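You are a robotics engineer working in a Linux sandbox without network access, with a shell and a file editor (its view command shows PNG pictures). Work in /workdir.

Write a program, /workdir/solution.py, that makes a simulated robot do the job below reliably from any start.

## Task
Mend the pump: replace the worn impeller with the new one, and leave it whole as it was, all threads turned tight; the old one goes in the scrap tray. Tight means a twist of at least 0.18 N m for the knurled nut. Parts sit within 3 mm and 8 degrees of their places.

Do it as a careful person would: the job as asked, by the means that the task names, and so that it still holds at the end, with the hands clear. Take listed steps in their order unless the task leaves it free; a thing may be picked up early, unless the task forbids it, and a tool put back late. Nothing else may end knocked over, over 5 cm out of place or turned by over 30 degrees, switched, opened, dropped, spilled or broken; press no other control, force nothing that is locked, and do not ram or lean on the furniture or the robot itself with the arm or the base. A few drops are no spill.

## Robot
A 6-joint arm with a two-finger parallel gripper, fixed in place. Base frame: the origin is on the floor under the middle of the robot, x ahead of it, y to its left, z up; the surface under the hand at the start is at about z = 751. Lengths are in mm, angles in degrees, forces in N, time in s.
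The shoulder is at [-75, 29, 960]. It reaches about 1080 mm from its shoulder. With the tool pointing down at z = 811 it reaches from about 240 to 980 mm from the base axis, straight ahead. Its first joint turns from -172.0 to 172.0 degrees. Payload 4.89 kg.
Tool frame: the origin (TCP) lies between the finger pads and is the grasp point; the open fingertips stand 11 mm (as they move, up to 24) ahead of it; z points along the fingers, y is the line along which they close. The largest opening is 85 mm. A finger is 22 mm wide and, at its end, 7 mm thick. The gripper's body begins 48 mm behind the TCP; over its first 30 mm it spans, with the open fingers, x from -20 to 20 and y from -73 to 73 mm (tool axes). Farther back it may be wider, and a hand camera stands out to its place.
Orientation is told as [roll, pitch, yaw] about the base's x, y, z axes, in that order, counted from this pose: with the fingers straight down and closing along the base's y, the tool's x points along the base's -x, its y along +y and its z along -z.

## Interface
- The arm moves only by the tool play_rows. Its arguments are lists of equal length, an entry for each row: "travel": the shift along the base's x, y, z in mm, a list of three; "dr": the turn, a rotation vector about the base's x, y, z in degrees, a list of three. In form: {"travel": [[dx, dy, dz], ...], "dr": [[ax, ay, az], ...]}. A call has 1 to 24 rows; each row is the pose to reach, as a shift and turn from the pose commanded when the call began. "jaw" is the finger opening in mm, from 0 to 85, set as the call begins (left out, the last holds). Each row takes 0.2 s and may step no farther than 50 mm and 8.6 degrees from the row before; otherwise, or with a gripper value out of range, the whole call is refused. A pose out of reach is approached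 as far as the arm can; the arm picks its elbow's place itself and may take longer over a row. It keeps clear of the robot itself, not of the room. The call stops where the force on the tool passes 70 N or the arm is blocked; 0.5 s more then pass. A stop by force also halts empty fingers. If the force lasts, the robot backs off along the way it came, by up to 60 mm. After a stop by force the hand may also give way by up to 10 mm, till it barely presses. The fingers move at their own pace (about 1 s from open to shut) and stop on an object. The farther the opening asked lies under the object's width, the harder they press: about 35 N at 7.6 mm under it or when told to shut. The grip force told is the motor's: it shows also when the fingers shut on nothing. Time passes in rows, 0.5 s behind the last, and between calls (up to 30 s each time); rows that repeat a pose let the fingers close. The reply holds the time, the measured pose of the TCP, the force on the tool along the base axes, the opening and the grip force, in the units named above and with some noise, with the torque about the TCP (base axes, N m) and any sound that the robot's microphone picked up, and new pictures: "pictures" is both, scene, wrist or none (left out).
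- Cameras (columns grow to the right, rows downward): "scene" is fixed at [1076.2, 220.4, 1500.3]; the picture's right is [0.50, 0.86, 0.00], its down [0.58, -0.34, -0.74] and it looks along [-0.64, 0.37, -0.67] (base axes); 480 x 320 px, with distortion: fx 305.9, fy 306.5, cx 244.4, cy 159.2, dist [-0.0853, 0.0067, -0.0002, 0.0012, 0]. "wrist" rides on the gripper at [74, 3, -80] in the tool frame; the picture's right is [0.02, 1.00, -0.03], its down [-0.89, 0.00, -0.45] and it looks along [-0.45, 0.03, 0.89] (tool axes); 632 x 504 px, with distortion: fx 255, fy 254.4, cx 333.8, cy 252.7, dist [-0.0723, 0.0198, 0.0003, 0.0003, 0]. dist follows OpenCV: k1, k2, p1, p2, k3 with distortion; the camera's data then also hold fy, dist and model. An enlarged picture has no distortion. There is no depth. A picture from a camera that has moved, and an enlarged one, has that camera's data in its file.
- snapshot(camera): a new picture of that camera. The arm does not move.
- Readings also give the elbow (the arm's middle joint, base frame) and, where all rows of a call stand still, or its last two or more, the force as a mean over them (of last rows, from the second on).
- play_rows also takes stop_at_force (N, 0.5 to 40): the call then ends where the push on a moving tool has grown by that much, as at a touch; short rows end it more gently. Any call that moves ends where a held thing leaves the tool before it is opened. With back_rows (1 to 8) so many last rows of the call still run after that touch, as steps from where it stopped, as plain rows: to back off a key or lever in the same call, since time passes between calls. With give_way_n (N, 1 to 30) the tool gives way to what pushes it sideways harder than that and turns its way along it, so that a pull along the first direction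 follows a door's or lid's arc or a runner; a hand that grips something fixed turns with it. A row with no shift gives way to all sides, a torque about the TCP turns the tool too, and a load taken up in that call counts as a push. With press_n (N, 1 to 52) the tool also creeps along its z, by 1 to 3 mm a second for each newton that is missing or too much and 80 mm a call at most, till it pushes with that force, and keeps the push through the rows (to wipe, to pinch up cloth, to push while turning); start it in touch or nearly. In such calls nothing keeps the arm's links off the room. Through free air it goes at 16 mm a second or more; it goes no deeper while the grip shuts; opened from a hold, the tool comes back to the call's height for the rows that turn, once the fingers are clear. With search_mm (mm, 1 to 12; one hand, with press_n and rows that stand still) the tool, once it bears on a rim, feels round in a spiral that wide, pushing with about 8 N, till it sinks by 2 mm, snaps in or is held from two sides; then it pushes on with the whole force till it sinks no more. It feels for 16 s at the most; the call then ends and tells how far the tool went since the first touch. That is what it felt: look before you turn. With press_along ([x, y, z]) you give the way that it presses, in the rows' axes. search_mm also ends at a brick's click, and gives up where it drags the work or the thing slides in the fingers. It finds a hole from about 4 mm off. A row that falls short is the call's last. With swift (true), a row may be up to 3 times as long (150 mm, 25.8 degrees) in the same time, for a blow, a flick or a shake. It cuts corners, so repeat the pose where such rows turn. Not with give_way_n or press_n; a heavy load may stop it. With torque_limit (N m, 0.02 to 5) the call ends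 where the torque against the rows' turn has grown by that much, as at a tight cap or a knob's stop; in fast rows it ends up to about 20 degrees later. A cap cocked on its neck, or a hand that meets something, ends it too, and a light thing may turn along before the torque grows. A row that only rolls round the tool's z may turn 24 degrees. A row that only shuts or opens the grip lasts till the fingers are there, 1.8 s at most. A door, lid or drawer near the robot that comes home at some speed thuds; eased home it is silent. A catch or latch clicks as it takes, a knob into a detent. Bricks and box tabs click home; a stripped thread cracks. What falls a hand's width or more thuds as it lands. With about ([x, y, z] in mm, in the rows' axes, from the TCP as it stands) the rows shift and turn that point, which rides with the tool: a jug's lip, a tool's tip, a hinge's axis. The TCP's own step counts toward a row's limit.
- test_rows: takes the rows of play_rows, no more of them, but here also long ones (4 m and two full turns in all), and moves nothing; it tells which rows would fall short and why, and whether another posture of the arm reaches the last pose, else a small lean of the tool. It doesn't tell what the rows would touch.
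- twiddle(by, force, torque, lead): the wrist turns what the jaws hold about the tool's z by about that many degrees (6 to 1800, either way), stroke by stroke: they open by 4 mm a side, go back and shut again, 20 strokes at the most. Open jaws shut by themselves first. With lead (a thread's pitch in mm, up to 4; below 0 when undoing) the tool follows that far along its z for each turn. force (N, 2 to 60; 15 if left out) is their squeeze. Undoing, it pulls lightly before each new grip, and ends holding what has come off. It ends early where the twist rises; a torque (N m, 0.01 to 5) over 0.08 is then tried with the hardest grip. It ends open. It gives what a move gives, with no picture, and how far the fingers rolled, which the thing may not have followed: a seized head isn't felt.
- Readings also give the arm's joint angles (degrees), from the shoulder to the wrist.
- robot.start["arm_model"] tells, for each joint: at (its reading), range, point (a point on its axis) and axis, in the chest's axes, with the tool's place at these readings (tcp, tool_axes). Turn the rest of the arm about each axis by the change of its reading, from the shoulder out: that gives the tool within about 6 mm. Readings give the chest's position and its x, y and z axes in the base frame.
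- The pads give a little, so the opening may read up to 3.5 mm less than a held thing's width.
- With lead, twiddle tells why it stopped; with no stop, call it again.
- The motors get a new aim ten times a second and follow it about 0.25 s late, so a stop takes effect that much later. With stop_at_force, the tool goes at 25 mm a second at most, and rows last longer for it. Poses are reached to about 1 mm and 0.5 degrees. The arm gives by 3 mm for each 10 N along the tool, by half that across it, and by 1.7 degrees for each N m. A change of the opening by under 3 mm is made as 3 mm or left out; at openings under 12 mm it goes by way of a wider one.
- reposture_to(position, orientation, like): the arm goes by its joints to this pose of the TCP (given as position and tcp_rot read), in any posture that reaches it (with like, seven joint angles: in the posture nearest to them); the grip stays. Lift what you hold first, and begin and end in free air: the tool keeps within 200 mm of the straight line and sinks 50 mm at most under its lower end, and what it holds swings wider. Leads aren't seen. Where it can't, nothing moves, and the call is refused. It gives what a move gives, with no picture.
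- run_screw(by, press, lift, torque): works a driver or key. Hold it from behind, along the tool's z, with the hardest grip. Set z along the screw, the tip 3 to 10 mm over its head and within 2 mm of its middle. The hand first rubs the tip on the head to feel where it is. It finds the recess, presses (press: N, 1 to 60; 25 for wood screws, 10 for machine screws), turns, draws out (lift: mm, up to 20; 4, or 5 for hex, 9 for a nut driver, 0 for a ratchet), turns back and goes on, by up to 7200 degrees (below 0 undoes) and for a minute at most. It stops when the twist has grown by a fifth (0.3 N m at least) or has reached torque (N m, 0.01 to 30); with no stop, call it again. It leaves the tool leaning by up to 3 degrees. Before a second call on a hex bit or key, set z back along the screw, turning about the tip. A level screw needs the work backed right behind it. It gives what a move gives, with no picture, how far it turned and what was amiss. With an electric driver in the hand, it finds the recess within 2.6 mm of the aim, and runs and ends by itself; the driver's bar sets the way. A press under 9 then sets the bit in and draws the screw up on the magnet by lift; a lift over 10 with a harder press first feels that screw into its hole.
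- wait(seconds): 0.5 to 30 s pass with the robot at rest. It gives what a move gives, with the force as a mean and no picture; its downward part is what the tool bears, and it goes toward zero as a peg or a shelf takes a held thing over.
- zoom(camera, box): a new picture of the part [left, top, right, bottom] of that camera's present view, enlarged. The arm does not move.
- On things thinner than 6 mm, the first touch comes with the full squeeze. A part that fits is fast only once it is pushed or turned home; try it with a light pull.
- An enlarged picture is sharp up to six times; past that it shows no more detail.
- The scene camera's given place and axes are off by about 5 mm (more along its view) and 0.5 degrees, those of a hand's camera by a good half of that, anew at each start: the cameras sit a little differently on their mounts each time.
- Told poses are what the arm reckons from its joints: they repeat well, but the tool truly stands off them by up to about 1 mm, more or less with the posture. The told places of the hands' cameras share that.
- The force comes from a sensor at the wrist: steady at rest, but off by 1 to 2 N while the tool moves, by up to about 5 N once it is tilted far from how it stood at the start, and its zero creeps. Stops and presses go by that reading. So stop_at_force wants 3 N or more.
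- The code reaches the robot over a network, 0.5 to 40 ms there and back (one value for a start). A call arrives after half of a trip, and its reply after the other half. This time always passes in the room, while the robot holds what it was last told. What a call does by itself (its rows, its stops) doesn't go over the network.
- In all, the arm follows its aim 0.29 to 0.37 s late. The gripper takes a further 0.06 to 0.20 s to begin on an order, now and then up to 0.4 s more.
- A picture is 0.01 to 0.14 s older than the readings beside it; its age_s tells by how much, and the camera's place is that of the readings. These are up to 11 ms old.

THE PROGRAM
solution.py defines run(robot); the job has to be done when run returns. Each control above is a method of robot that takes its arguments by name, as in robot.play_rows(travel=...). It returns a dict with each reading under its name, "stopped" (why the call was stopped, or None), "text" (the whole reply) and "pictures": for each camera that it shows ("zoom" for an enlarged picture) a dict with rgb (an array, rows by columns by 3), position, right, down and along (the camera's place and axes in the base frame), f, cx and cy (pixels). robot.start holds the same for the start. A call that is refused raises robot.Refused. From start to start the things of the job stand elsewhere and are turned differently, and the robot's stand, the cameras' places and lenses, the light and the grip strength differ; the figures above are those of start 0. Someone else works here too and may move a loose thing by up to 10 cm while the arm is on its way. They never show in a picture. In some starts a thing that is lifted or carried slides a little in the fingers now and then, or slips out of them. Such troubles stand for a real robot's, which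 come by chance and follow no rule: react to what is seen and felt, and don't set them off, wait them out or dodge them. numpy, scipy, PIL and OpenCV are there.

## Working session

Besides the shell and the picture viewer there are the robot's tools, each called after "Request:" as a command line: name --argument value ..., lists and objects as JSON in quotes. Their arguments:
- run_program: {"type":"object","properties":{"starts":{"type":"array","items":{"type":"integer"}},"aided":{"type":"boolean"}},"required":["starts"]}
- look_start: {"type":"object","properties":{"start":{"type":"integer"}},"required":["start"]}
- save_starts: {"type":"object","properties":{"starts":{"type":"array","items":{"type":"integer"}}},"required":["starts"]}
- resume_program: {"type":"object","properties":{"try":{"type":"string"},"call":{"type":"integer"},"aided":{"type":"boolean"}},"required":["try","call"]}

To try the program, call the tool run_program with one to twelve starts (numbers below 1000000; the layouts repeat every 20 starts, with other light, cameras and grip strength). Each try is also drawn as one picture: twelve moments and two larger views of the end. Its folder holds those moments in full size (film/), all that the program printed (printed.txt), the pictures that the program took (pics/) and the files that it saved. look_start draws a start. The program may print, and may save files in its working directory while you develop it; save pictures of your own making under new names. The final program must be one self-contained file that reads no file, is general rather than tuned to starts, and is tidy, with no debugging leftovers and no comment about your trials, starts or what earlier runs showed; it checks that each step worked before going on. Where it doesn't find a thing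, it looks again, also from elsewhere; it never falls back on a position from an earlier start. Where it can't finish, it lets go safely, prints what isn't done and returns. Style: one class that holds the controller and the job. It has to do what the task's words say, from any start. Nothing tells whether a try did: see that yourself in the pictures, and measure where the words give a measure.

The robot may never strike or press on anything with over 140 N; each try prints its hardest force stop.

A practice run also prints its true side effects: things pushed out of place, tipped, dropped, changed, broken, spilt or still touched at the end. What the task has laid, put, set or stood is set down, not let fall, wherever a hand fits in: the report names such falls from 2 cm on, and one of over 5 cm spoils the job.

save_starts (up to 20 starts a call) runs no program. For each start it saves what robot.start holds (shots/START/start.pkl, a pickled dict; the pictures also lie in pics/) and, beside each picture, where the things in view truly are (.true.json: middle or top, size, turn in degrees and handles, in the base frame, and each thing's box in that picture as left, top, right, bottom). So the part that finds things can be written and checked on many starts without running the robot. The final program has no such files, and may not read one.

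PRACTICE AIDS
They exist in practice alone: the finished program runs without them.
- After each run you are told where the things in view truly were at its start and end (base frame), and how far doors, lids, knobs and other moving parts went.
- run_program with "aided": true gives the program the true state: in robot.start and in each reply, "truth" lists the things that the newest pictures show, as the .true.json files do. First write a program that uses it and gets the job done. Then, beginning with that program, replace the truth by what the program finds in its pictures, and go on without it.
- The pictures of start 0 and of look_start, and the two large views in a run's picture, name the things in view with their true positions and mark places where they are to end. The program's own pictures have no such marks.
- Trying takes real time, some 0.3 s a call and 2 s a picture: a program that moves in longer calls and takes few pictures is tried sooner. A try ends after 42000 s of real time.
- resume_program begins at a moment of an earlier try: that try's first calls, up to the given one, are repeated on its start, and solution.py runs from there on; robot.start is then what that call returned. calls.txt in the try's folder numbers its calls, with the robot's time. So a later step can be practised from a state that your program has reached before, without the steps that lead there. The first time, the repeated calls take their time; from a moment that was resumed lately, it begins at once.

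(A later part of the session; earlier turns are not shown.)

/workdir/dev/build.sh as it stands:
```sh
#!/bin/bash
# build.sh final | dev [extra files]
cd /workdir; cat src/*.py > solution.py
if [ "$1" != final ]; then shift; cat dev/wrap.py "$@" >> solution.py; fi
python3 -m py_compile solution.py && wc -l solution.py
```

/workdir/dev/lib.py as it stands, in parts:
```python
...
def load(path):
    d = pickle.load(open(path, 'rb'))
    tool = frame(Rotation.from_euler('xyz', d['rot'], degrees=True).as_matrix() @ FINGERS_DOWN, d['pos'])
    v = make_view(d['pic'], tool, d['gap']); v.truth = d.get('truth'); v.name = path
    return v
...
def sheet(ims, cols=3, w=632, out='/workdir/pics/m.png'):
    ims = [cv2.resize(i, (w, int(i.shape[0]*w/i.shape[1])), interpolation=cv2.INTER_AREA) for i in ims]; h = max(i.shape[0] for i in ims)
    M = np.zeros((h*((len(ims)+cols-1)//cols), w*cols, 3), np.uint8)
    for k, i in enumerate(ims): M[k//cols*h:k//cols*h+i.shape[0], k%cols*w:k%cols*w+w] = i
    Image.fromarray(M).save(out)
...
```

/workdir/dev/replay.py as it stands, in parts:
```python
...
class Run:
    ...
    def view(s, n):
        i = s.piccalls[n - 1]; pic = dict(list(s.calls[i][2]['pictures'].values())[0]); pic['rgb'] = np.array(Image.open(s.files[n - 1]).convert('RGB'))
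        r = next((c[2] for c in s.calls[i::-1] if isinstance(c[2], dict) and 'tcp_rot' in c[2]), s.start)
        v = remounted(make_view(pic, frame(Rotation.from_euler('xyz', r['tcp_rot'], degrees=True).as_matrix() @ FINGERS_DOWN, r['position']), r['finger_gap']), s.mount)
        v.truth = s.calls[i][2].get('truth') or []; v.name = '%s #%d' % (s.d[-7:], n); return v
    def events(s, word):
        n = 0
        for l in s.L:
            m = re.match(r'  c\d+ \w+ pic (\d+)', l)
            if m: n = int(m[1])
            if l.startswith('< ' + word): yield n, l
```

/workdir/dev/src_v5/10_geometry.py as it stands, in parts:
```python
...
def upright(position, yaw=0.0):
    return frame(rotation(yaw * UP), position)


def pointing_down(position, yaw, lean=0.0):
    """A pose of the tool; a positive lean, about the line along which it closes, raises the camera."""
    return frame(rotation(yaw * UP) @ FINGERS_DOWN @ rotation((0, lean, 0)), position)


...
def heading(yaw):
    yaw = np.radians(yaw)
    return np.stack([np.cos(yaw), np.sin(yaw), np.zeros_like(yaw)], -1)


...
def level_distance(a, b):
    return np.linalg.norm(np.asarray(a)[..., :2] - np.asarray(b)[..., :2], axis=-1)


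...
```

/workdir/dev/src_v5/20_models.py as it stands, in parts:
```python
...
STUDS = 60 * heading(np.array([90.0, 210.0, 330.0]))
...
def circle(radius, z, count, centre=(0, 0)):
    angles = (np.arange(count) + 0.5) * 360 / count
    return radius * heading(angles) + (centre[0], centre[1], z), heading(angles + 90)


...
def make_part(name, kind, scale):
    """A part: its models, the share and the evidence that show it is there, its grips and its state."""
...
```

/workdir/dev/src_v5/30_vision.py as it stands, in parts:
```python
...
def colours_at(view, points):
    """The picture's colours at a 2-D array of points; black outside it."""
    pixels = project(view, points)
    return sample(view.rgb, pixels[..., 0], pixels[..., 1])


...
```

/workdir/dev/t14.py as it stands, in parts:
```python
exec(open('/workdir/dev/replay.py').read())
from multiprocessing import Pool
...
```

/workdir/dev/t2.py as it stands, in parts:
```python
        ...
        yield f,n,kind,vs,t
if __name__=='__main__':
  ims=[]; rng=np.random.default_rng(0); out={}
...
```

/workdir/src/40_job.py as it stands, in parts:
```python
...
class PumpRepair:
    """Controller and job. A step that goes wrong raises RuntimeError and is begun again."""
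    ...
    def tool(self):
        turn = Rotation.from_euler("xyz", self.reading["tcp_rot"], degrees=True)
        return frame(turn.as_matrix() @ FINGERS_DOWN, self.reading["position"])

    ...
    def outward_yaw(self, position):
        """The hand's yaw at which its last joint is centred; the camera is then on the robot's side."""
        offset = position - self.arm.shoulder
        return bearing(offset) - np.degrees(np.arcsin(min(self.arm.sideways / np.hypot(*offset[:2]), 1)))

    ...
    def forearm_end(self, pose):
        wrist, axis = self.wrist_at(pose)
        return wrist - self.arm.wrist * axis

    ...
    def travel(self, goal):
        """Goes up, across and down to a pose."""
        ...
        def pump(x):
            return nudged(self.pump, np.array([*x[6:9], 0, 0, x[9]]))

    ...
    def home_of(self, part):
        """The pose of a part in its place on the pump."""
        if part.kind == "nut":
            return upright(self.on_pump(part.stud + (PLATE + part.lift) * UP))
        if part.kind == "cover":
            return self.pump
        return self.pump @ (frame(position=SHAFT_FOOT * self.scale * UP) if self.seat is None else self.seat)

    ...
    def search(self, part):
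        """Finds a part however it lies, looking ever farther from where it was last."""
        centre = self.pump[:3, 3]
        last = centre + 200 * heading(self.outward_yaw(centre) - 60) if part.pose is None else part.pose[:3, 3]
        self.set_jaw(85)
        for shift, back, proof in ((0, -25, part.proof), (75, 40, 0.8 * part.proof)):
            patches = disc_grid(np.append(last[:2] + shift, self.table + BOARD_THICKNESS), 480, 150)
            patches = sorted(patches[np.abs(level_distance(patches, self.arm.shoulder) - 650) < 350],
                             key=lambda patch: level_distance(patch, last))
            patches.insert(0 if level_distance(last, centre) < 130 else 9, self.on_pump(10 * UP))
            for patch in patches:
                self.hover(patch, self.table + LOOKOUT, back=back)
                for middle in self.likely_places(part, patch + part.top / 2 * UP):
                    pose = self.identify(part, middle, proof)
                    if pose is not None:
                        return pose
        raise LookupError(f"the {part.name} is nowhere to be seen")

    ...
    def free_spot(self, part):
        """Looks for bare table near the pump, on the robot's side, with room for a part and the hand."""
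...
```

```bash
cd /workdir && cat src/20_models.py | sed -n 1,226p
```

```text
# ---------------------------------------------------------------- shapes
# The pump and its parts share one scale, which is measured; these are their sizes at scale 1.
# A part's origin is the middle of its underside, the pump's the middle of its housing's rim.

STUDS = 60 * heading(np.array([90.0, 210.0, 330.0]))
STUD_TOP = 20.2
HOUSING_RADIUS = 51.1
HOUSING_HEIGHT = 109.4
OUTLET_BEARING = 20.0
PLATE = 5.0
KNOB_RADIUS, KNOB_TOP = 21.0, 28.4
NUT_RADIUS, NUT_COLLAR, NUT_TOP = 12.8, 4.6, 16.15
THREAD_PITCH, THREAD_LENGTH = 1.0, 7.0
DISC_RADIUS, VANE_TOP, HUB_RADIUS, HUB_TOP = 38.25, 10.55, 10.3, 28.6
SHAFT_FOOT, SHAFT_LENGTH = -17.0, 21.0
ROUGH_TABLE_HEIGHT, BOARD_THICKNESS, TRAY_FLOOR, TRAY_RIM = 751.0, 9.0, 4.0, 22.0


def fingertip(gap):
    """How far the fingertips stand ahead of the TCP at this opening."""
    return np.sqrt(56.8 ** 2 - (gap / 2 - 5.4) ** 2) - 32.7


def hand_boxes(gap):
    """Opposite corners of boxes round the fingers, their links and the body, in the tool's frame."""
    half, tip = gap / 2, fingertip(gap)
    boxes = np.array([((-12, half - 0.3, tip - 40), (12, half + 8, tip)),
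                      ((-8, half + 5, tip - 45), (8, half + 16, tip - 8)),
                      ((-20, half + 2, -70), (20, max(half + 32, 62), tip - 42)),
                      ((-40, 0, -150), (40, 45, -58))])
    return np.concatenate([boxes, boxes * (1, -1, 1)])


def hand_points(gap):
    """Points all over the hand, its camera and the space that its fingertips shut on, in the tool's frame."""
    tip = fingertip(gap)
    boxes = [*hand_boxes(gap), ((40, -22, -120), (100, 22, -62)), ((-72, -22, -130), (-40, 22, -62)),
             ((-10, -0.35 * gap, tip - 20), (10, 0.35 * gap, tip))]
    shares = np.array(list(product(np.linspace(0, 1, 4), repeat=3)))
    return np.concatenate([low + shares * np.subtract(high, low) for low, high in boxes])


def circle(radius, z, count, centre=(0, 0)):
    angles = (np.arange(count) + 0.5) * 360 / count
    return radius * heading(angles) + (centre[0], centre[1], z), heading(angles + 90)


def line(start, end, count):
    start, end = np.asarray(start, float), np.asarray(end, float)
    shares = (np.arange(count)[:, None] + 0.5) / count
    return start + shares * (end - start), np.tile(unit(end - start), (count, 1))


def make_model(curves, solids=(), scale=1.0, flanked=False):
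    """Edge points with their tangents, and the cylinders (x, y, radius, bottom, top) that may hide them."""
    points, tangents = (np.concatenate(column) for column in zip(*curves))
    return SimpleNamespace(points=points * scale, tangents=tangents, solids=np.array(solids) * scale, flanked=flanked)


def seen_from(model, eye):
    """The model with the outlines that its cylinders' flanks show to an eye."""
    if not model.flanked:
        return model
    curves = [(model.points, model.tangents)]
    for (x, y, radius, bottom, top), side in product(model.solids, (1, -1)):
        angle = np.degrees(np.arccos(radius / max(level_distance(eye, (x, y)), radius)))
        foot = (x, y, 0) + radius * heading(bearing(eye - (x, y, 0)) + side * angle)
        count = int((top - bottom) * np.hypot(*unit(eye)[:2]) * 10 / model.solids[0, 2])
        curves.append(line(foot + bottom * UP, foot + top * UP, count))
    return make_model(curves, model.solids)


def lathe_model(solids, holes, scale, details=()):
    """A part as seen from any side: cylinders (radius, bottom, top) and the mouths (radius, z) of its holes."""
    rims = [(radius, z) for radius, *ends in solids for z in ends] + holes
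    curves = [circle(radius, z, int(10 + 26 * radius / solids[0][0])) for radius, z in rims]
    return make_model([*curves, *details], [(0, 0, *solid) for solid in solids], scale, flanked=True)


def nut_outline(scale):
    ridges = [line(foot, foot + 8.6 * UP, 2) for foot in circle(NUT_RADIUS, 6.5, 30)[0]]
    solids = [(NUT_RADIUS, NUT_COLLAR, NUT_TOP), (7.6, 0, NUT_COLLAR)]
    return lathe_model(solids, [(4.0, 0), (3.05, NUT_TOP)], scale, ridges)


def impeller_outline(scale):
    return lathe_model([(DISC_RADIUS, 0, 2.6), (HUB_RADIUS, 2.6, HUB_TOP - 0.7)], [(4.6, 0), (4.6, HUB_TOP)], scale)


def cover_outline(scale):
    return lathe_model([(HOUSING_RADIUS, 0, PLATE), (KNOB_RADIUS, PLATE, KNOB_TOP)], [], scale)


def nut_model(scale):
    curves = [circle(NUT_RADIUS, NUT_TOP, 44), circle(3.05, NUT_TOP, 20), circle(NUT_RADIUS, NUT_COLLAR, 36)]
    return make_model(curves, [(0, 0, NUT_RADIUS, NUT_COLLAR, NUT_TOP)], scale)


def bore_edges():
    corners = 4.13 * np.sqrt(2) * heading(45.0 + 90 * np.arange(5)) + HUB_TOP * UP
    return [line(a, b, 7) for a, b in zip(corners, corners[1:])]


def impeller_model(scale):
    """An impeller as seen from above: its disc, hub, square bore and eight swept vanes."""
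    def vane(shares, yaw):
        return (10.5 + 26.5 * shares[:, None]) * heading(yaw - 0.7 + 31.8 * shares) + VANE_TOP * UP

    curves = [circle(DISC_RADIUS, 2.6, 56), circle(HUB_RADIUS, HUB_TOP - 0.7, 20), *bore_edges()]
    shares = np.linspace(0.1, 0.92, 6)
    for yaw in range(0, 360, 45):
        points = vane(shares, yaw)
        along = unit(vane(shares + 0.01, yaw) - points)
        curves += [(points + side * np.cross(along, UP), along) for side in (1.05, -1.05)]
    return make_model(curves, [(0, 0, HUB_RADIUS, 0, HUB_TOP - 0.7), (0, 0, DISC_RADIUS, 0, 2.6)], scale)


def cover_shape():
    curves = [circle(HOUSING_RADIUS, PLATE, 90), circle(KNOB_RADIUS, KNOB_TOP, 24)]
    solids = [(0, 0, HOUSING_RADIUS, 0, PLATE), (0, 0, KNOB_RADIUS, 0, KNOB_TOP)]
    return curves, solids + [(x, y, 10.8, 0, PLATE) for x, y, _ in STUDS]


def cover_model(scale):
    curves, solids = cover_shape()
    for stud in STUDS:
        curves += [circle(10.8, PLATE, 24, stud), circle(3.64, PLATE, 10, stud)]
    return make_model(curves, solids, scale)


def closed_pump_model(scale, lifts):
    """The pump with its cover on; lifts tells how far each nut is off its seat (None: no nut)."""
    curves, solids = cover_shape()
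    for stud, lift in zip(STUDS, lifts):
        if lift is None:
            curves += [circle(10.8, PLATE, 30, stud), circle(1.9, STUD_TOP, 8, stud)]
            solids.append((stud[0], stud[1], 3, 0, STUD_TOP))
        else:
            top = PLATE + lift + NUT_TOP
            curves += [circle(NUT_RADIUS, top, 36, stud), circle(3.05, top, 16, stud)]
            solids.append((stud[0], stud[1], NUT_RADIUS, 0, top))
    return make_model(curves, solids, scale)


def open_pump_model(scale):
    curves = [circle(radius, 0, 44) for radius in (HOUSING_RADIUS, 47.85, 44.4, 42.6)]
    for stud in STUDS:
        curves += [circle(9.85, 0, 30, stud), circle(1.9, STUD_TOP, 8, stud)]
    return make_model(curves, [(x, y, 3, -1, STUD_TOP) for x, y, _ in STUDS], scale)


def stud_model(scale, towards_eye):
    """The outline of one stud above the cover, as seen from a direction."""
    side = 2.85 * unit(np.cross(towards_eye, UP))
    flanks = [line(s + (PLATE + 1) * UP, s + (STUD_TOP - 1.5) * UP, 12) for s in (side, -side)]
    return make_model([circle(1.9, STUD_TOP, 16), circle(2.85, STUD_TOP - 1.0, 16), *flanks], (), scale)


def make_part(name, kind, scale):
    """A part: its models, the share and the evidence that show it is there, its grips and its state."""
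    model, outline, share, proof, period, grip_yaws = {
        "nut": (nut_model, nut_outline, 0.42, 35, 0, range(0, 360, 15)),
        "cover": (cover_model, cover_outline, 0.31, 21, 120, range(30, 360, 60)),
        "impeller": (impeller_model, impeller_outline, 0.31, 22, 90, range(0, 360, 45))}[kind]
    radius, top, width, pinch, depth = scale * np.array({
        "nut": (NUT_RADIUS, NUT_TOP, 2 * NUT_RADIUS, 10.4, 7.9),
        "cover": (71.0, KNOB_TOP, 2 * KNOB_RADIUS, 20.0, 8.5),
        "impeller": (DISC_RADIUS, HUB_TOP, 2 * HUB_RADIUS, 20.4, 8.4)}[kind])
    return SimpleNamespace(name=name, kind=kind, model=model(scale), outline=outline(scale), share=share, proof=proof,
                           period=period, grip_yaws=grip_yaws, radius=radius, top=top, width=width, pinch=pinch,
                           depth=depth, pose=None, on_pump=True, astray=False, lift=0.0, failed_grips=[])


def lost(part, trouble):
    """Notes that a part, unless it is fast on the pump, has to be searched for. Returns the error."""
    part.astray = not part.on_pump
    return RuntimeError(f"the {part.name} {trouble}")


def middle_of(part, pose):
    return apply(pose, part.top / 2 * UP)


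def end_for_end(part, pose):
    """The pose in which a part is turned over while its widest section stays in place."""
    bottom, top = part.outline.solids[0, 3:]
    return pose @ frame(rotation((180, 0, 0)), (bottom + top) * UP)


def turned_like(part, pose):
    """Of the poses in which a part looks the same, the one that is turned most as the part last was."""
    if part.pose is None or not part.period:
        return pose
    turn = bearing(part.pose[:3, 0]) - bearing(pose[:3, 0])
    return pose @ upright((0, 0, 0), turn - wrapped(turn, part.period))


def heights_of(part, pose):
    """The heights of the part's lowest and highest points at a pose."""
    heights = apply(pose, np.vstack([part.model.points, part.outline.points]))[:, 2]
    return heights.min(), heights.max()


def above(level, tool, gap):
    """The tool's pose, raised as far as is needed to keep its fingertips above a level."""
    tips = list(product((-11, 11), (-gap / 2 - 15, gap / 2 + 15), [fingertip(gap)]))
    return shifted(tool, max(level - apply(tool, tips)[:, 2].min(), 0) * UP)


def grip_on(part, pose, yaw, lean=0.0, roll=0.0, aside=0.0):
    """The tool's pose when it pinches a part; yaw, lean and roll count in the part's frame."""
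    turned = frame(rotation(yaw * UP) @ rotation((roll, 0, 0)), part.pinch * UP) @ pointing_down((0, 0, 0), 0, lean)
    grip = turned @ frame(position=(aside, 0, part.depth - fingertip(part.width)))
    if part.kind != "nut":
        grip = above(part.pinch - part.depth, grip, part.width)
    return above(heights_of(part, pose)[0] + 2, pose @ grip, part.width)


def rim_grip(part, pose, yaw, side):
    """The tool's pose, slanting in from outside, when it pinches the rim of a disc by its faces."""
    outward = bearing(pose[:3, :3] @ heading(yaw))
    attitude = rotation(outward * UP) @ rotation((0, 55, 0)) @ rotation(90 * side * UP) @ FINGERS_DOWN
    tips = (part.outline.solids[0, 2] - 13) * heading(yaw) + 3.5 * UP
    return backed(frame(attitude, apply(pose, tips)), fingertip(0))
```

```bash
cd /workdir && ls runs/026_start146; grep -n "body\|out of reach" runs/026_start146/log.txt | cut -c1-420 | head -20; python3 - <<'E'
import pickle,glob,numpy as np
r=pickle.load(open('runs/026_start146/rec.pkl','rb')) if False else None
E
cat dev/lib.py | head -60
```

```text
calls.txt
film
film.png
log.txt
pics
printed.txt
rec.pkl
solution.py
243:  c166 t 275.9 8 [ -0.4   0.3 -39.6] [-0.1 -0.   0.2] {'stop_at_force': 5} -> [310.3, -79.3, 794.6] [-0.1, 1.1, -44.7] j -3.4 F [0.2, 0.1, -0.3] Tz -0.01 gap 26.1 31.9 out of reach, approached as far as the arm can: row 8 (row 8: the arm would meet the robot's body; short by 7.0 mm and 0.0 degrees)
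244:  c167 t 276.9 15 [ -0.2   0.4 -28. ] [-0.1 -0.  -0.3] {'stop_at_force': 5} -> [310.3, -79.3, 794.7] [-0.1, 1.1, -44.7] j -3.4 F [0.5, 0.0, -0.1] Tz 0.0 gap 26.1 31.8 out of reach, approached as far as the arm can: row 2 (row 2: the arm would meet the robot's body; short by 4.0 mm and 0.0 degrees)
264:  c177 t 293.9 11 [ -0.1   0.7 -20. ] [ 0.  -0.1 -0.1] {'stop_at_force': 5} -> [314.3, -83.4, 778.1] [-0.1, 0.9, -44.9] j -3.2 F [1.0, -0.8, -0.2] Tz 0.01 gap 26.1 31.7 out of reach, approached as far as the arm can: row 7 (row 7: the arm would meet the robot's body; short by 4.0 mm and 0.0 degrees) | stopped in row 8: the force on the tool changed by as much as was asked; the commanded pose now lies on the row's
import glob, pickle, sys, time
from PIL import Image
for _f in sorted(glob.glob('/workdir/src/*.py')): exec(compile(open(_f).read(), _f, 'exec'))
np.set_printoptions(precision=2, suppress=True, linewidth=200)
def load(path):
    d = pickle.load(open(path, 'rb'))
    tool = frame(Rotation.from_euler('xyz', d['rot'], degrees=True).as_matrix() @ FINGERS_DOWN, d['pos'])
    v = make_view(d['pic'], tool, d['gap']); v.truth = d.get('truth'); v.name = path
    return v
def tru(v, name): return [t for t in v.truth if t['name'] == name]
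def draw(view, items, gain=1.0):
    im = np.clip(255*(view.rgb/255)**(1/gain), 0, 255).astype(np.uint8).copy()
    for model, pose in items:
        vis = visible(view, model, pose)
        for p, ok in zip(project(view, apply(pose, model.points)), vis):
            if np.abs(p).max() < 5000 and ok: cv2.circle(im, tuple(np.round(p*8).astype(int)), 9, (0,255,0), -1, cv2.LINE_AA, 3)
    cv2.putText(im, getattr(view,'name','')[-34:], (3,14), 0, 0.5, (255,255,0), 1)
    return im
def sheet(ims, cols=3, w=632, out='/workdir/pics/m.png'):
    ims = [cv2.resize(i, (w, int(i.shape[0]*w/i.shape[1])), interpolation=cv2.INTER_AREA) for i in ims]; h = max(i.shape[0] for i in ims)
    M = np.zeros((h*((len(ims)+cols-1)//cols), w*cols, 3), np.uint8)
    for k, i in enumerate(ims): M[k//cols*h:k//cols*h+i.shape[0], k%cols*w:k%cols*w+w] = i
    Image.fromarray(M).save(out)
def corr(view, c):
    m = np.linalg.inv(view.tool) @ view.camera
    return SimpleNamespace(**{**vars(view), 'camera': view.tool @ nudged(m, c)})
def ortho(view, pose, z, half, ppm):
    g = (np.arange(int(2*half*ppm))+0.5)/ppm-half; X, Y = np.meshgrid(g, -g)
    uv = project(view, apply(pose, np.stack([X, Y, np.full(X.shape, z)], -1)))
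    return sample(view.rgb, uv[...,0], uv[...,1]).astype(np.uint8)
def cal0(s):
    C = pickle.load(open('/workdir/dev/cal.pkl','rb')); c = C[s][:6].copy(); c[2] = C[s][8]; return c
SC = {0:1.002,3:1.130,7:1.134,8:1.091,9:1.079,11:.981,12:1.023,17:1.004}
```

```bash
cd /workdir && cat > dev/probe_body.py <<'E'

def _main(job, rec):
    import re
    robot = rec._r
    print('shoulder', job.arm.shoulder, vars(job.arm))
    for b in (110, 90, 60, 30, 0, -30, -60, -90):
        p = job.arm.shoulder + 600*heading(b); p[2] = 1125
        job.travel(pointing_down(p, job.outward_yaw(p)))
        out = []
        for z in (765, 800, 850, 950, 1080):
            radii = np.arange(560, 250, -14)
            rows = [np.append((job.arm.shoulder + 600*heading(b))[:2], z) - job.tool[:3,3]]
            rows += [np.append((job.arm.shoulder + r*heading(b))[:2], z) - job.tool[:3,3] for r in radii]
            rep = robot.test_rows(travel=np.array(rows).tolist(), dr=np.zeros((len(rows),3)).tolist())
            if b == 110 and z == 765: print(rep.keys()); print(rep['text'][:600])
            m = re.search(r'rows? (\d+)', rep['text'])
            if m:
                r = radii[int(m.group(1))-2]
                q = np.append((job.arm.shoulder + r*heading(b))[:2], z)
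                e = job.forearm_end(pointing_down(q, 0))
                out.append('z%d r%d (fl %d, f3 %d)' % (z, r, level_distance(e, job.arm.shoulder), np.linalg.norm(e-job.arm.shoulder)))
            else: out.append('z%d ok' % z)
        print(b, out)
E
dev/build.sh dev dev/probe_body.py
```

```text
1819 solution.py
```

Request:
run_program --starts '[146]' --aided true

```text
start 146: the program ran to its end; ended at 25 s after 48 calls; force stops 0; side effects: none; picture: runs/027_start146/film.png
truly, at the start (base frame, mm): new impeller middle [656.0, -292.0, 777.0], turned -40.0 degrees; intake cover middle [620.0, -60.0, 897.0], turned -94.0 degrees; knurled nut middle [676.0, -64.0, 896.0], turned -94.0 degrees; knurled nut middle [581.0, 0.0, 897.0], turned -97.0 degrees; knurled nut middle [572.0, -114.0, 896.0], turned -94.0 degrees; scrap top [588.0, 94.0, 765.0], turned -161.0 degrees; scrap tray middle [588.0, 94.0, 771.0], turned -161.0 degrees
truly, at the end (base frame, mm): new impeller middle [656.0, -292.0, 777.0], turned -40.0 degrees; intake cover middle [620.0, -60.0, 897.0], turned -94.0 degrees; knurled nut middle [676.0, -64.0, 896.0], turned -94.0 degrees; knurled nut middle [581.0, 0.0, 897.0], turned -97.0 degrees; knurled nut middle [572.0, -114.0, 896.0], turned -94.0 degrees; scrap top [588.0, 94.0, 765.0], turned -161.0 degrees
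shoulder [ 59.8  -0.1 960.1] {'shoulder': array([ 59.8,  -0.1, 960.1]), 'length': np.float64(817.036261148123), 'sideways': np.float64(134.01967), 'wrist': np.float64(99.96580000000003), 'hand': np.float64(241.99483)}
dict_keys(['stopped', 'text', 'would fall short', 'truth', 'pictures'])
would fall short: row 23, 24 (row 23: the arm would meet the robot's body; short by 9.0 mm and 0.0 degrees; no clear posture reaches the last pose from here; it does with the tool turned by [-9.0, -12.0, 0.0] degrees about the base axes)
110 ['z765 r266 (fl 186, f3 192)', 'z800 r252 (fl 175, f3 193)', 'z850 r308 (fl 222, f3 258)', 'z950 r392 (fl 300, f3 379)', 'z1080 r434 (fl 340, f3 496)']
90 ['z765 r266 (fl 186, f3 192)', 'z800 r252 (fl 175, f3 193)', 'z850 r280 (fl 198, f3 237)', 'z950 r350 (fl 260, f3 348)', 'z1080 r392 (fl 300, f3 470)']
60 ['z765 r266 (fl 186, f3 192)', 'z800 r252 (fl 175, f3 193)', 'z850 ok', 'z950 r322 (fl 234, f3 330)', 'z1080 r364 (fl 273, f3 453)']
30 ['z765 r266 (fl 186, f3 192)', 'z800 r252 (fl 175, f3 193)', 'z850 ok', 'z950 ok', 'z1080 ok']
0 ['z765 r266 (fl 186, f3 192)', 'z800 r252 (fl 175, f3 193)', 'z850 ok', 'z950 ok', 'z1080 ok']
-30 ['z765 r266 (fl 186, f3 192)', 'z800 r252 (fl 175, f3 193)', 'z850 ok', 'z950 ok', 'z1080 ok']
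-60 ['z765 r266 (fl 186, f3 192)', 'z800 r252 (fl 175, f3 193)', 'z850 ok', 'z950 ok', 'z1080 ok']
-90 ['z765 r392 (fl 300, f3 303)', 'z800 r392 (fl 300, f3 310)', 'z850 r406 (fl 313, f3 340)', 'z950 r420 (fl 326, f3 400)', 'z1080 r420 (fl 326, f3 487)']
```

```bash
cd /workdir && grep -n -B3 "< free_spot" runs/026_start146/log.txt | cut -c1-200; ls runs/026_start146/pics | head -80 | tr '\n' ' '; sed -n '/^def clutter_map/,/^def /p;/^def level_map/,/^def /p' src/30_vision.py
```

```text
92-  c46 t 64.4 6 [-143.7 -136.3  -29.6] [  0.   -0.2 -19.6]  -> [495.9, -47.0, 1053.6] [0.0, -0.3, -24.1] j 0.1 F [0.2, 0.5, 0.0] Tz 0.0 gap 85.0 0.0 
93-  c47 t 65.2 1 [0. 0. 0.] [0. 0. 0.]  -> [496.1, -46.7, 1053.7] [-0.1, -0.2, -24.0] j 0.2 F [0.4, 0.5, 0.0] Tz 0.0 gap 85.0 0.1 
94-  c48 snapshot pic 16 
95:< free_spot [450.08 180.57 753.13]
--
174-  c110 t 179.4 14 [  45.4 -227.8  239.6] [ -0.1  -0.6 -24.2]  -> [496.1, -47.0, 1053.4] [0.2, -0.1, -24.2] j 0.1 F [0.0, 0.4, 0.0] Tz 0.0 gap 42.5 0.1 
175-  c111 t 180.3 1 [0. 0. 0.] [0. 0. 0.]  -> [496.1, -47.0, 1053.3] [0.1, -0.1, -24.1] j 0.1 F [0.2, 0.2, -0.2] Tz 0.0 gap 42.5 0.1 
176-  c112 snapshot pic 20 
177:< free_spot [310.07 -79.38 753.13]
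--
249-  c169 t 283.2 7 [185.7  31.6  90.1] [-0.5 -1.  20.8]  -> [495.9, -46.8, 1052.9] [0.2, 0.0, -24.1] j 0.1 F [0.4, -0.1, -1.0] Tz 0.01 gap 26.1 32.2 
250-  c170 t 284.0 1 [0. 0. 0.] [0. 0. 0.]  -> [495.6, -47.1, 1053.2] [0.1, -0.2, -24.2] j 0.2 F [0.0, -0.3, -0.6] Tz 0.02 gap 26.1 32.0 
251-  c171 snapshot pic 23 
252:< free_spot [314.03 -83.33 753.13]
--
274-  c182 t 300.5 11 [181.1  36.7 240.6] [-0.5 -0.9 21. ]  -> [495.3, -46.7, 1053.1] [0.0, 0.1, -23.8] j -0.2 F [0.2, -0.1, 0.1] Tz 0.01 gap 42.5 0.2 
275-  c183 t 301.3 1 [0. 0. 0.] [0. 0. 0.]  -> [495.2, -47.0, 1053.2] [0.1, 0.1, -23.8] j -0.2 F [0.0, -0.2, -0.2] Tz 0.0 gap 42.5 0.1 
276-  c184 snapshot pic 26 
277:< free_spot [414.03 112.67 753.13]
--
374-  c255 t 429.9 4 [ -17.3 -112.8  -29.5] [  0.2  -0.1 -15.3]  -> [495.8, -47.8, 1053.6] [-0.2, 0.2, -24.0] j 0.0 F [0.6, 0.0, -0.1] Tz -0.02 gap 85.0 0.1 
375-  c256 t 430.8 1 [0. 0. 0.] [0. 0. 0.]  -> [495.8, -47.4, 1053.6] [-0.3, 0.2, -23.9] j 0.1 F [0.2, 0.1, 0.1] Tz -0.02 gap 85.0 0.1 
376-  c257 snapshot pic 33 
377:< free_spot [417.95 -31.49 753.13]
--
560-  c348 t 556.4 17 [-95.7 184.9 267.9] [ -7.6  33.  -72.2]  -> [495.9, -47.6, 1095.1] [-0.3, -0.1, -24.0] j 0.1 F [0.0, -0.7, -0.2] Tz -0.02 gap 22.2 31.8 
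561-  c349 t 557.3 1 [0. 0. 0.] [0. 0. 0.]  -> [496.1, -47.7, 1095.0] [-0.3, -0.1, -23.9] j 0.0 F [-0.1, -0.7, -0.8] Tz -0.02 gap 22.2 31.8 
562-  c350 snapshot pic 55 
563:< free_spot [522.28 244.55 753.13]
--
836-  c496 t 785.2 12 [167.   39.7 244.3] [ -6.4 -19.   -9.2]  -> [496.1, -48.0, 1053.5] [0.3, 0.0, -24.1] j -0.1 F [-0.1, -0.6, -0.3] Tz -0.04 gap 28.1 31.4 
837-  c497 t 786.1 1 [0. 0. 0.] [0. 0. 0.]  -> [495.9, -48.2, 1053.5] [0.3, 0.0, -24.0] j -0.2 F [0.1, -0.7, -0.6] Tz -0.04 gap 28.1 31.7 
838-  c498 snapshot pic 80 
839:< free_spot [438.15 -47.49 753.13]
000_scene.json 000_scene.png 000_wrist.json 000_wrist.png 001_scene.json 001_scene.png 004_wrist.json 004_wrist.png 005_zoom.json 005_zoom.png 009_zoom.json 009_zoom.png 013_zoom.json 013_zoom.png 018_zoom.json 018_zoom.png 022_zoom.json 022_zoom.png 032_zoom.json 032_zoom.png 036_zoom.json 036_zoom.png 039_zoom.json 039_zoom.png 043_zoom.json 043_zoom.png 046_zoom.json 046_zoom.png 047_zoom.json 047_zoom.png 051_wrist.json 051_wrist.png 055_wrist.json 055_wrist.png 058_wrist.json 058_wrist.png 062_zoom.json 062_zoom.png 128_zoom.json 128_zoom.png 134_zoom.json 134_zoom.png 138_wrist.json 138_wrist.png 141_zoom.json 141_zoom.png 197_zoom.json 197_zoom.png 205_wrist.json 205_wrist.png 208_zoom.json 208_zoom.png 216_zoom.json 216_zoom.png 219_wrist.json 219_wrist.png 222_zoom.json 222_zoom.png 282_zoom.json 282_zoom.png 286_zoom.json 286_zoom.png 289_zoom.json 289_zoom.png 292_zoom.json 292_zoom.png 295_zoom.json 295_zoom.png 298_wrist.json 298_wrist.png 301_zoom.json 301_zoom.png 306_zoom.json 306_zoom.png 313_zoom.json 313_zoom.png 321_zoom.json 321_zoom.png 325_zoom.json 325_zoom.png def level_map(centre, half, step):
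    """A square level grid of points, as a 2-D array."""
    x, y = np.meshgrid(*[np.arange(-half, half + 1, step, dtype=float)] * 2)
    return centre + np.stack([x, y, np.zeros_like(x)], -1)


def pump_candidates(view, count):
def clutter_map(view, points, likely_bare):
    """For a level map of points: how unlike bare table each looks, from 0 to 1."""
    seen = shown(view, points)
    colour = np.log(cv2.GaussianBlur(colours_at(view, points), (0, 0), 1.0) + 10)
    light = colour.mean(-1)
    tint = colour - light[..., None]
    table = likely_bare & seen
    off_tint = np.linalg.norm(tint - np.median(tint[table], 0), axis=-1)
    off_light = np.abs(light - np.median(light[table]))
    unlike = np.maximum((off_tint - 0.035) / 0.05, (off_light - 0.45) / 0.4)
    return np.where(seen, np.clip(unlike, 0, 1), 0.5).astype(np.float32)
```

View /workdir/runs/026_start146/film.png

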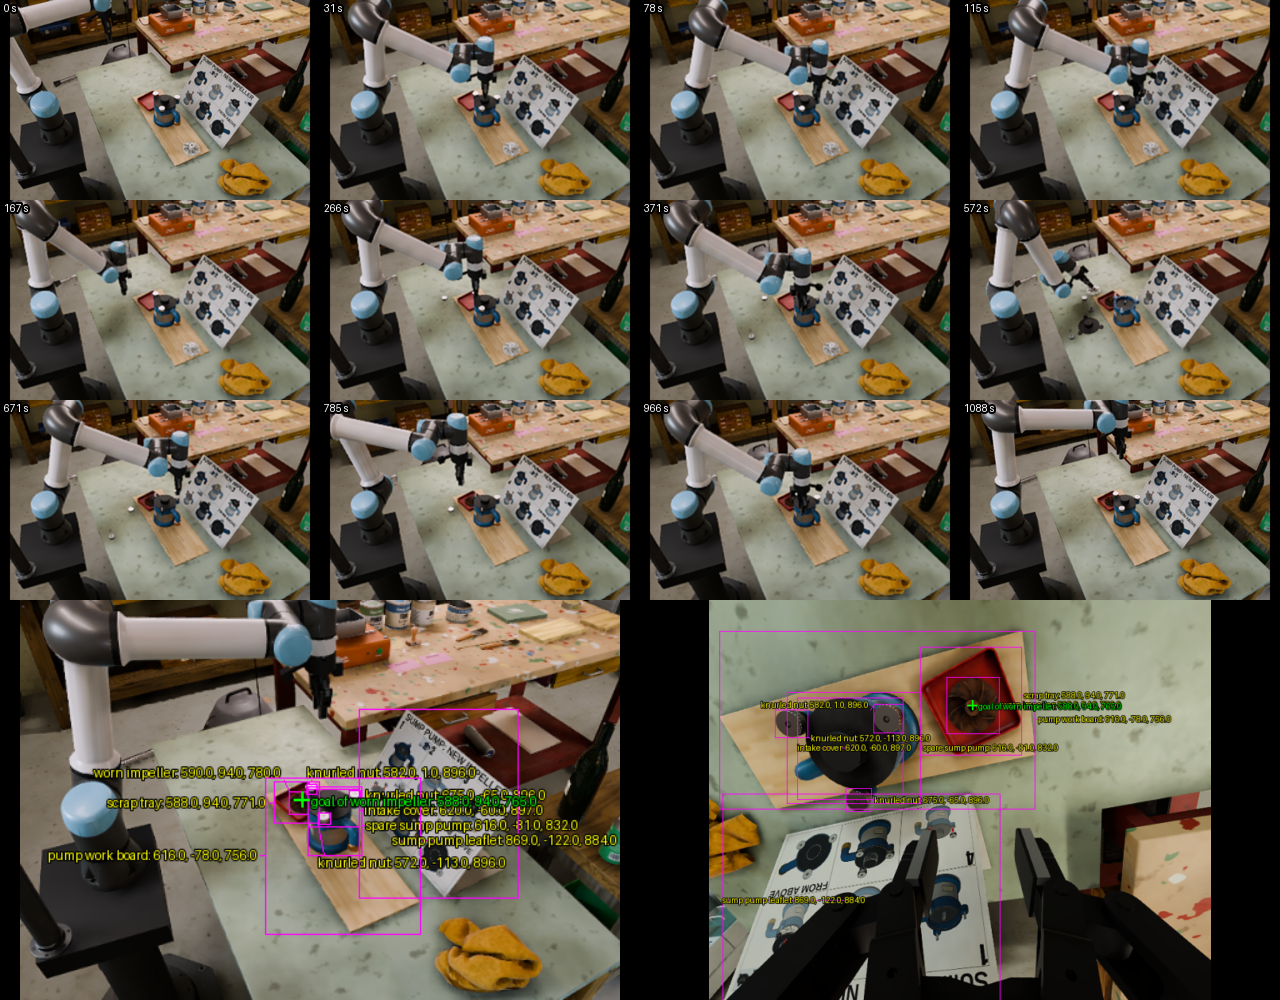

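```bash
cd /workdir && cat dev/replay.py; cat dev/fake.py | head -60; ls dev
```

```text
exec(open('/workdir/dev/lib.py').read())
import re, os
class Run:
    def __init__(s, d):
        s.d = d; r = pickle.load(open(d + '/rec.pkl', 'rb')); s.calls, s.start = r['calls'], r['start']; s.L = open(d + '/log.txt').read().split('\n')
        l = next(l for l in s.L if l.startswith('< survey')); v = lambda t: np.array(t.split(), float)
        m = re.search(r'mount \[(.*?)\] scale ([\d.]+) pump \[(.*?)\] yaw (\S+) .*table (\S+)', l)
        s.mount, s.scale, s.pump, s.table = v(m[1]), float(m[2]), upright(v(m[3]), float(m[4])), float(m[5])
        s.files = sorted([f for f in glob.glob(d + '/pics/*.png') if not f.split('/')[-1].startswith('000_')], key=lambda f: int(f.split('/')[-1].split('_')[0]))
        s.piccalls = [i for i, c in enumerate(s.calls) if isinstance(c[2], dict) and c[2]['pictures']]
    def view(s, n):
        i = s.piccalls[n - 1]; pic = dict(list(s.calls[i][2]['pictures'].values())[0]); pic['rgb'] = np.array(Image.open(s.files[n - 1]).convert('RGB'))
        r = next((c[2] for c in s.calls[i::-1] if isinstance(c[2], dict) and 'tcp_rot' in c[2]), s.start)
        v = remounted(make_view(pic, frame(Rotation.from_euler('xyz', r['tcp_rot'], degrees=True).as_matrix() @ FINGERS_DOWN, r['position']), r['finger_gap']), s.mount)
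        v.truth = s.calls[i][2].get('truth') or []; v.name = '%s #%d' % (s.d[-7:], n); return v
    def events(s, word):
        n = 0
        for l in s.L:
            m = re.match(r'  c\d+ \w+ pic (\d+)', l)
            if m: n = int(m[1])
            if l.startswith('< ' + word): yield n, l
exec(open('/workdir/dev/lib.py').read())
def fake(run='012_start20',pump=(578.13,615.01,870.4),yaw=-13,s=1.0):
    d=pickle.load(open('/workdir/runs/%s/rec.pkl'%run,'rb')); j=PumpRepair(SimpleNamespace(start=d['start']))
    j.pump=upright(pump,yaw); j.scale=s; j.table=pump[2]-HOUSING_HEIGHT*s-9
    j.nuts=[make_part('n%d'%i,'nut',s) for i in range(3)]; j.cover=make_part('cover','cover',s); j.worn=make_part('w','impeller',s); j.new=make_part('n','impeller',s); j.new.on_pump=False
    j.parts=[*j.nuts,j.cover,j.worn,j.new]
    for n,st in zip(j.nuts,STUDS): n.stud=st; n.pose=j.home_of(n)
    return j
base.py
build.sh
cal.pkl
coarse.py
drop1.py
ed.py
ev.sh
fake.py
flip.py
geo1.py
geo2.py
geo3.py
inject.py
lib.py
margins.py
mkset.py
mont.py
movestat.py
nutstat.py
pix.py
poses011.pkl
probe.py
probe_body.py
reach.py
replay.py
set013.pkl
set014.pkl
set017.pkl
set018.pkl
shaftstat.py
shares.py
src_v1
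src_v2
src_v3
src_v4
src_v5
t1.py
t10.py
t11.py
t12.py
t13.py
t14.py
t2.py
t3.py
t4.py
t5.py
t6.py
t7.py
t8.py
t9.py
tightstat.py
turns.py
unused.py
wrap.py
```

```bash
cd /workdir && cat > dev/spots.py <<'E'
exec(open('/workdir/dev/replay.py').read())
def spots(d, show=True):
    R = Run(d); n, l = next(R.events('free_spot')); v = R.view(n)
    j = PumpRepair(SimpleNamespace(start=R.start)); s = R.scale
    j.pump, j.scale, j.table = R.pump, s, R.table
    j.nuts=[make_part('n%d'%i,'nut',s) for i in range(3)]; j.cover=make_part('cover','cover',s); j.worn=make_part('w','impeller',s); j.new=make_part('n','impeller',s); j.new.on_pump=False
    j.parts=[*j.nuts,j.cover,j.worn,j.new]
    for nn,st in zip(j.nuts,STUDS): nn.stud=st; nn.pose=j.home_of(nn)
    j.hover = lambda *a, **k: None; j.look = lambda *a: v
    m = next(re.search(r'new impeller \[(.*?)\]', l) for _, l in R.events('identify') if 'new impeller [' in l); j.new.pose = upright(np.array(m[1].split(), float))
    global clutter_map
    cm = clutter_map; keep = {}
    def clutter_map(view, points, *a):
        r = cm(view, points, *a); keep['c'] = r.copy(); keep['p'] = points; return r
    out = []
    try:
        for p in [*j.nuts, j.cover]:
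            sp = j.free_spot(p); p.pose = upright(sp); p.on_pump = False; out.append(sp)
    finally: clutter_map = cm
    P = keep['p']; a = colours_at(v, P).astype(np.uint8).copy(); b = np.repeat((255*(1-keep['c']))[..., None], 3, -1).astype(np.uint8).copy()
    k = 2
    a, b = (cv2.resize(x, None, fx=k, fy=k) for x in (a, b))
    pix = lambda q: tuple(int(x) for x in (np.array(q[:2]) - P[0,0,:2])/4*k)
    for im in (a, b):
        for sp, p in zip(out, [*j.nuts, j.cover]): cv2.circle(im, pix(sp), int(p.radius/4*k), (255,0,0), 2)
        cv2.circle(im, pix(j.arm.shoulder), int(350/4*k), (0,0,255), 1)
    cv2.putText(a, d[-12:], (3,14), 0, 0.5, (255,255,0), 1)
    return j, np.array(out), np.hstack([a, b])
if __name__ == '__main__':
    ims = []
    for d in sys.argv[1:]:
        j, o, im = spots(d); ims.append(im)
        print(d, 'shoulder', level_distance(o, j.arm.shoulder).round(), 'pump', level_distance(o, j.pump[:3,3]).round())
    sheet(ims, cols=2 if len(ims) < 7 else 3, w=800 if len(ims) < 7 else 640)
E
python3 dev/spots.py runs/026_start146 runs/023_start126 runs/019_start106 runs/022_start116
```

```text
runs/026_start146 shoulder [430. 268. 389. 359.] pump [288. 297. 255. 197.]
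runs/023_start126 shoulder [379. 471. 391. 370.] pump [195. 231. 246. 202.]
runs/019_start106 shoulder [436. 558. 560. 382.] pump [297. 319. 303. 191.]
runs/022_start116 shoulder [381. 539. 574. 381.] pump [276. 190. 316. 190.]
```

View /workdir/pics/m.png

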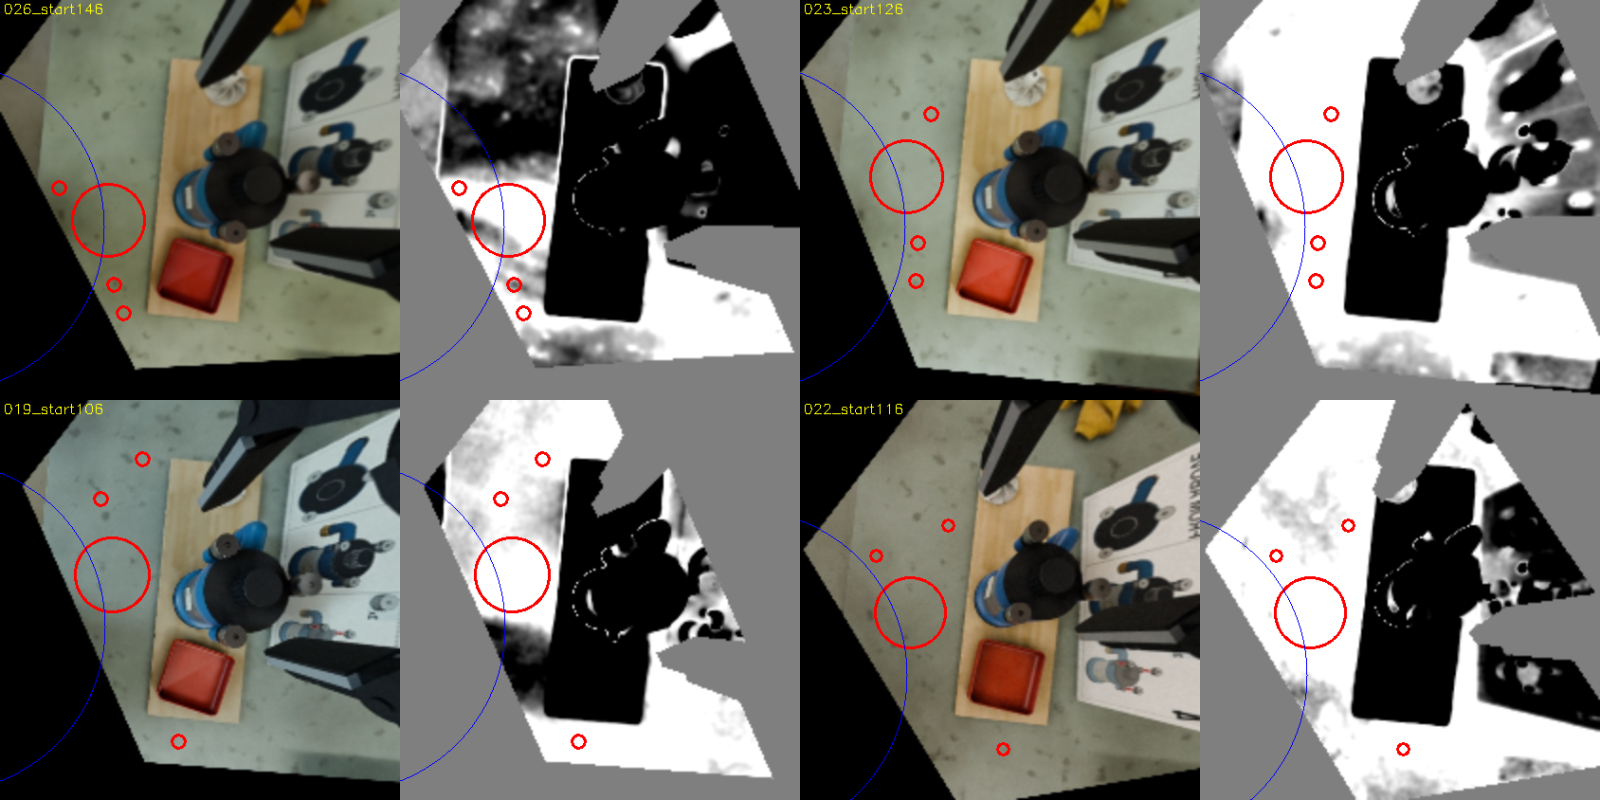

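```bash
cd /workdir && L=""; for s in $(seq 100 119); do L="$L $(ls -d runs/0{19,22}_start$s 2>/dev/null | head -1)"; done; set -- $L; python3 dev/spots.py ${@:1:10}; cp pics/m.png pics/m1.png; python3 dev/spots.py ${@:11:10}; cp pics/m.png pics/m2.png
```

```text
runs/019_start100 shoulder [776. 725. 551. 650.] pump [190. 256. 253. 190.]
runs/019_start101 shoulder [479. 664. 611. 541.] pump [210. 212. 276. 190.]
runs/019_start102 shoulder [500. 685. 633. 565.] pump [209. 218. 285. 196.]
runs/019_start103 shoulder [556. 744. 498. 630.] pump [211. 250. 276. 197.]
runs/019_start104 shoulder [491. 661. 603. 552.] pump [190. 244. 299. 190.]
runs/019_start105 shoulder [509. 676. 623. 551.] pump [207. 208. 277. 200.]
runs/019_start106 shoulder [436. 558. 560. 382.] pump [297. 319. 303. 191.]
runs/019_start107 shoulder [549. 714. 655. 595.] pump [191. 229. 291. 190.]
runs/019_start108 shoulder [753. 571. 702. 629.] pump [205. 210. 271. 190.]
runs/019_start109 shoulder [536. 473. 488. 597.] pump [201. 267. 265. 190.]
runs/019_start110 shoulder [510. 683. 631. 557.] pump [200. 252. 312. 217.]
runs/019_start111 shoulder [638. 418. 593. 516.] pump [198. 240. 266. 190.]
runs/022_start112 shoulder [545. 731. 676. 615.] pump [210. 233. 292. 197.]
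runs/022_start113 shoulder [565. 753. 705. 622.] pump [214. 215. 281. 204.]
runs/022_start114 shoulder [631. 551. 568. 518.] pump [190. 275. 300. 190.]
runs/022_start115 shoulder [538. 706. 470. 592.] pump [191. 240. 261. 190.]
runs/022_start116 shoulder [381. 539. 574. 381.] pump [276. 190. 316. 190.]
runs/022_start117 shoulder [580. 771. 715. 656.] pump [215. 258. 313. 213.]
runs/022_start118 shoulder [537. 703. 497. 586.] pump [191. 215. 252. 190.]
runs/022_start119 shoulder [566. 699. 565. 589.] pump [190. 226. 243. 190.]
```

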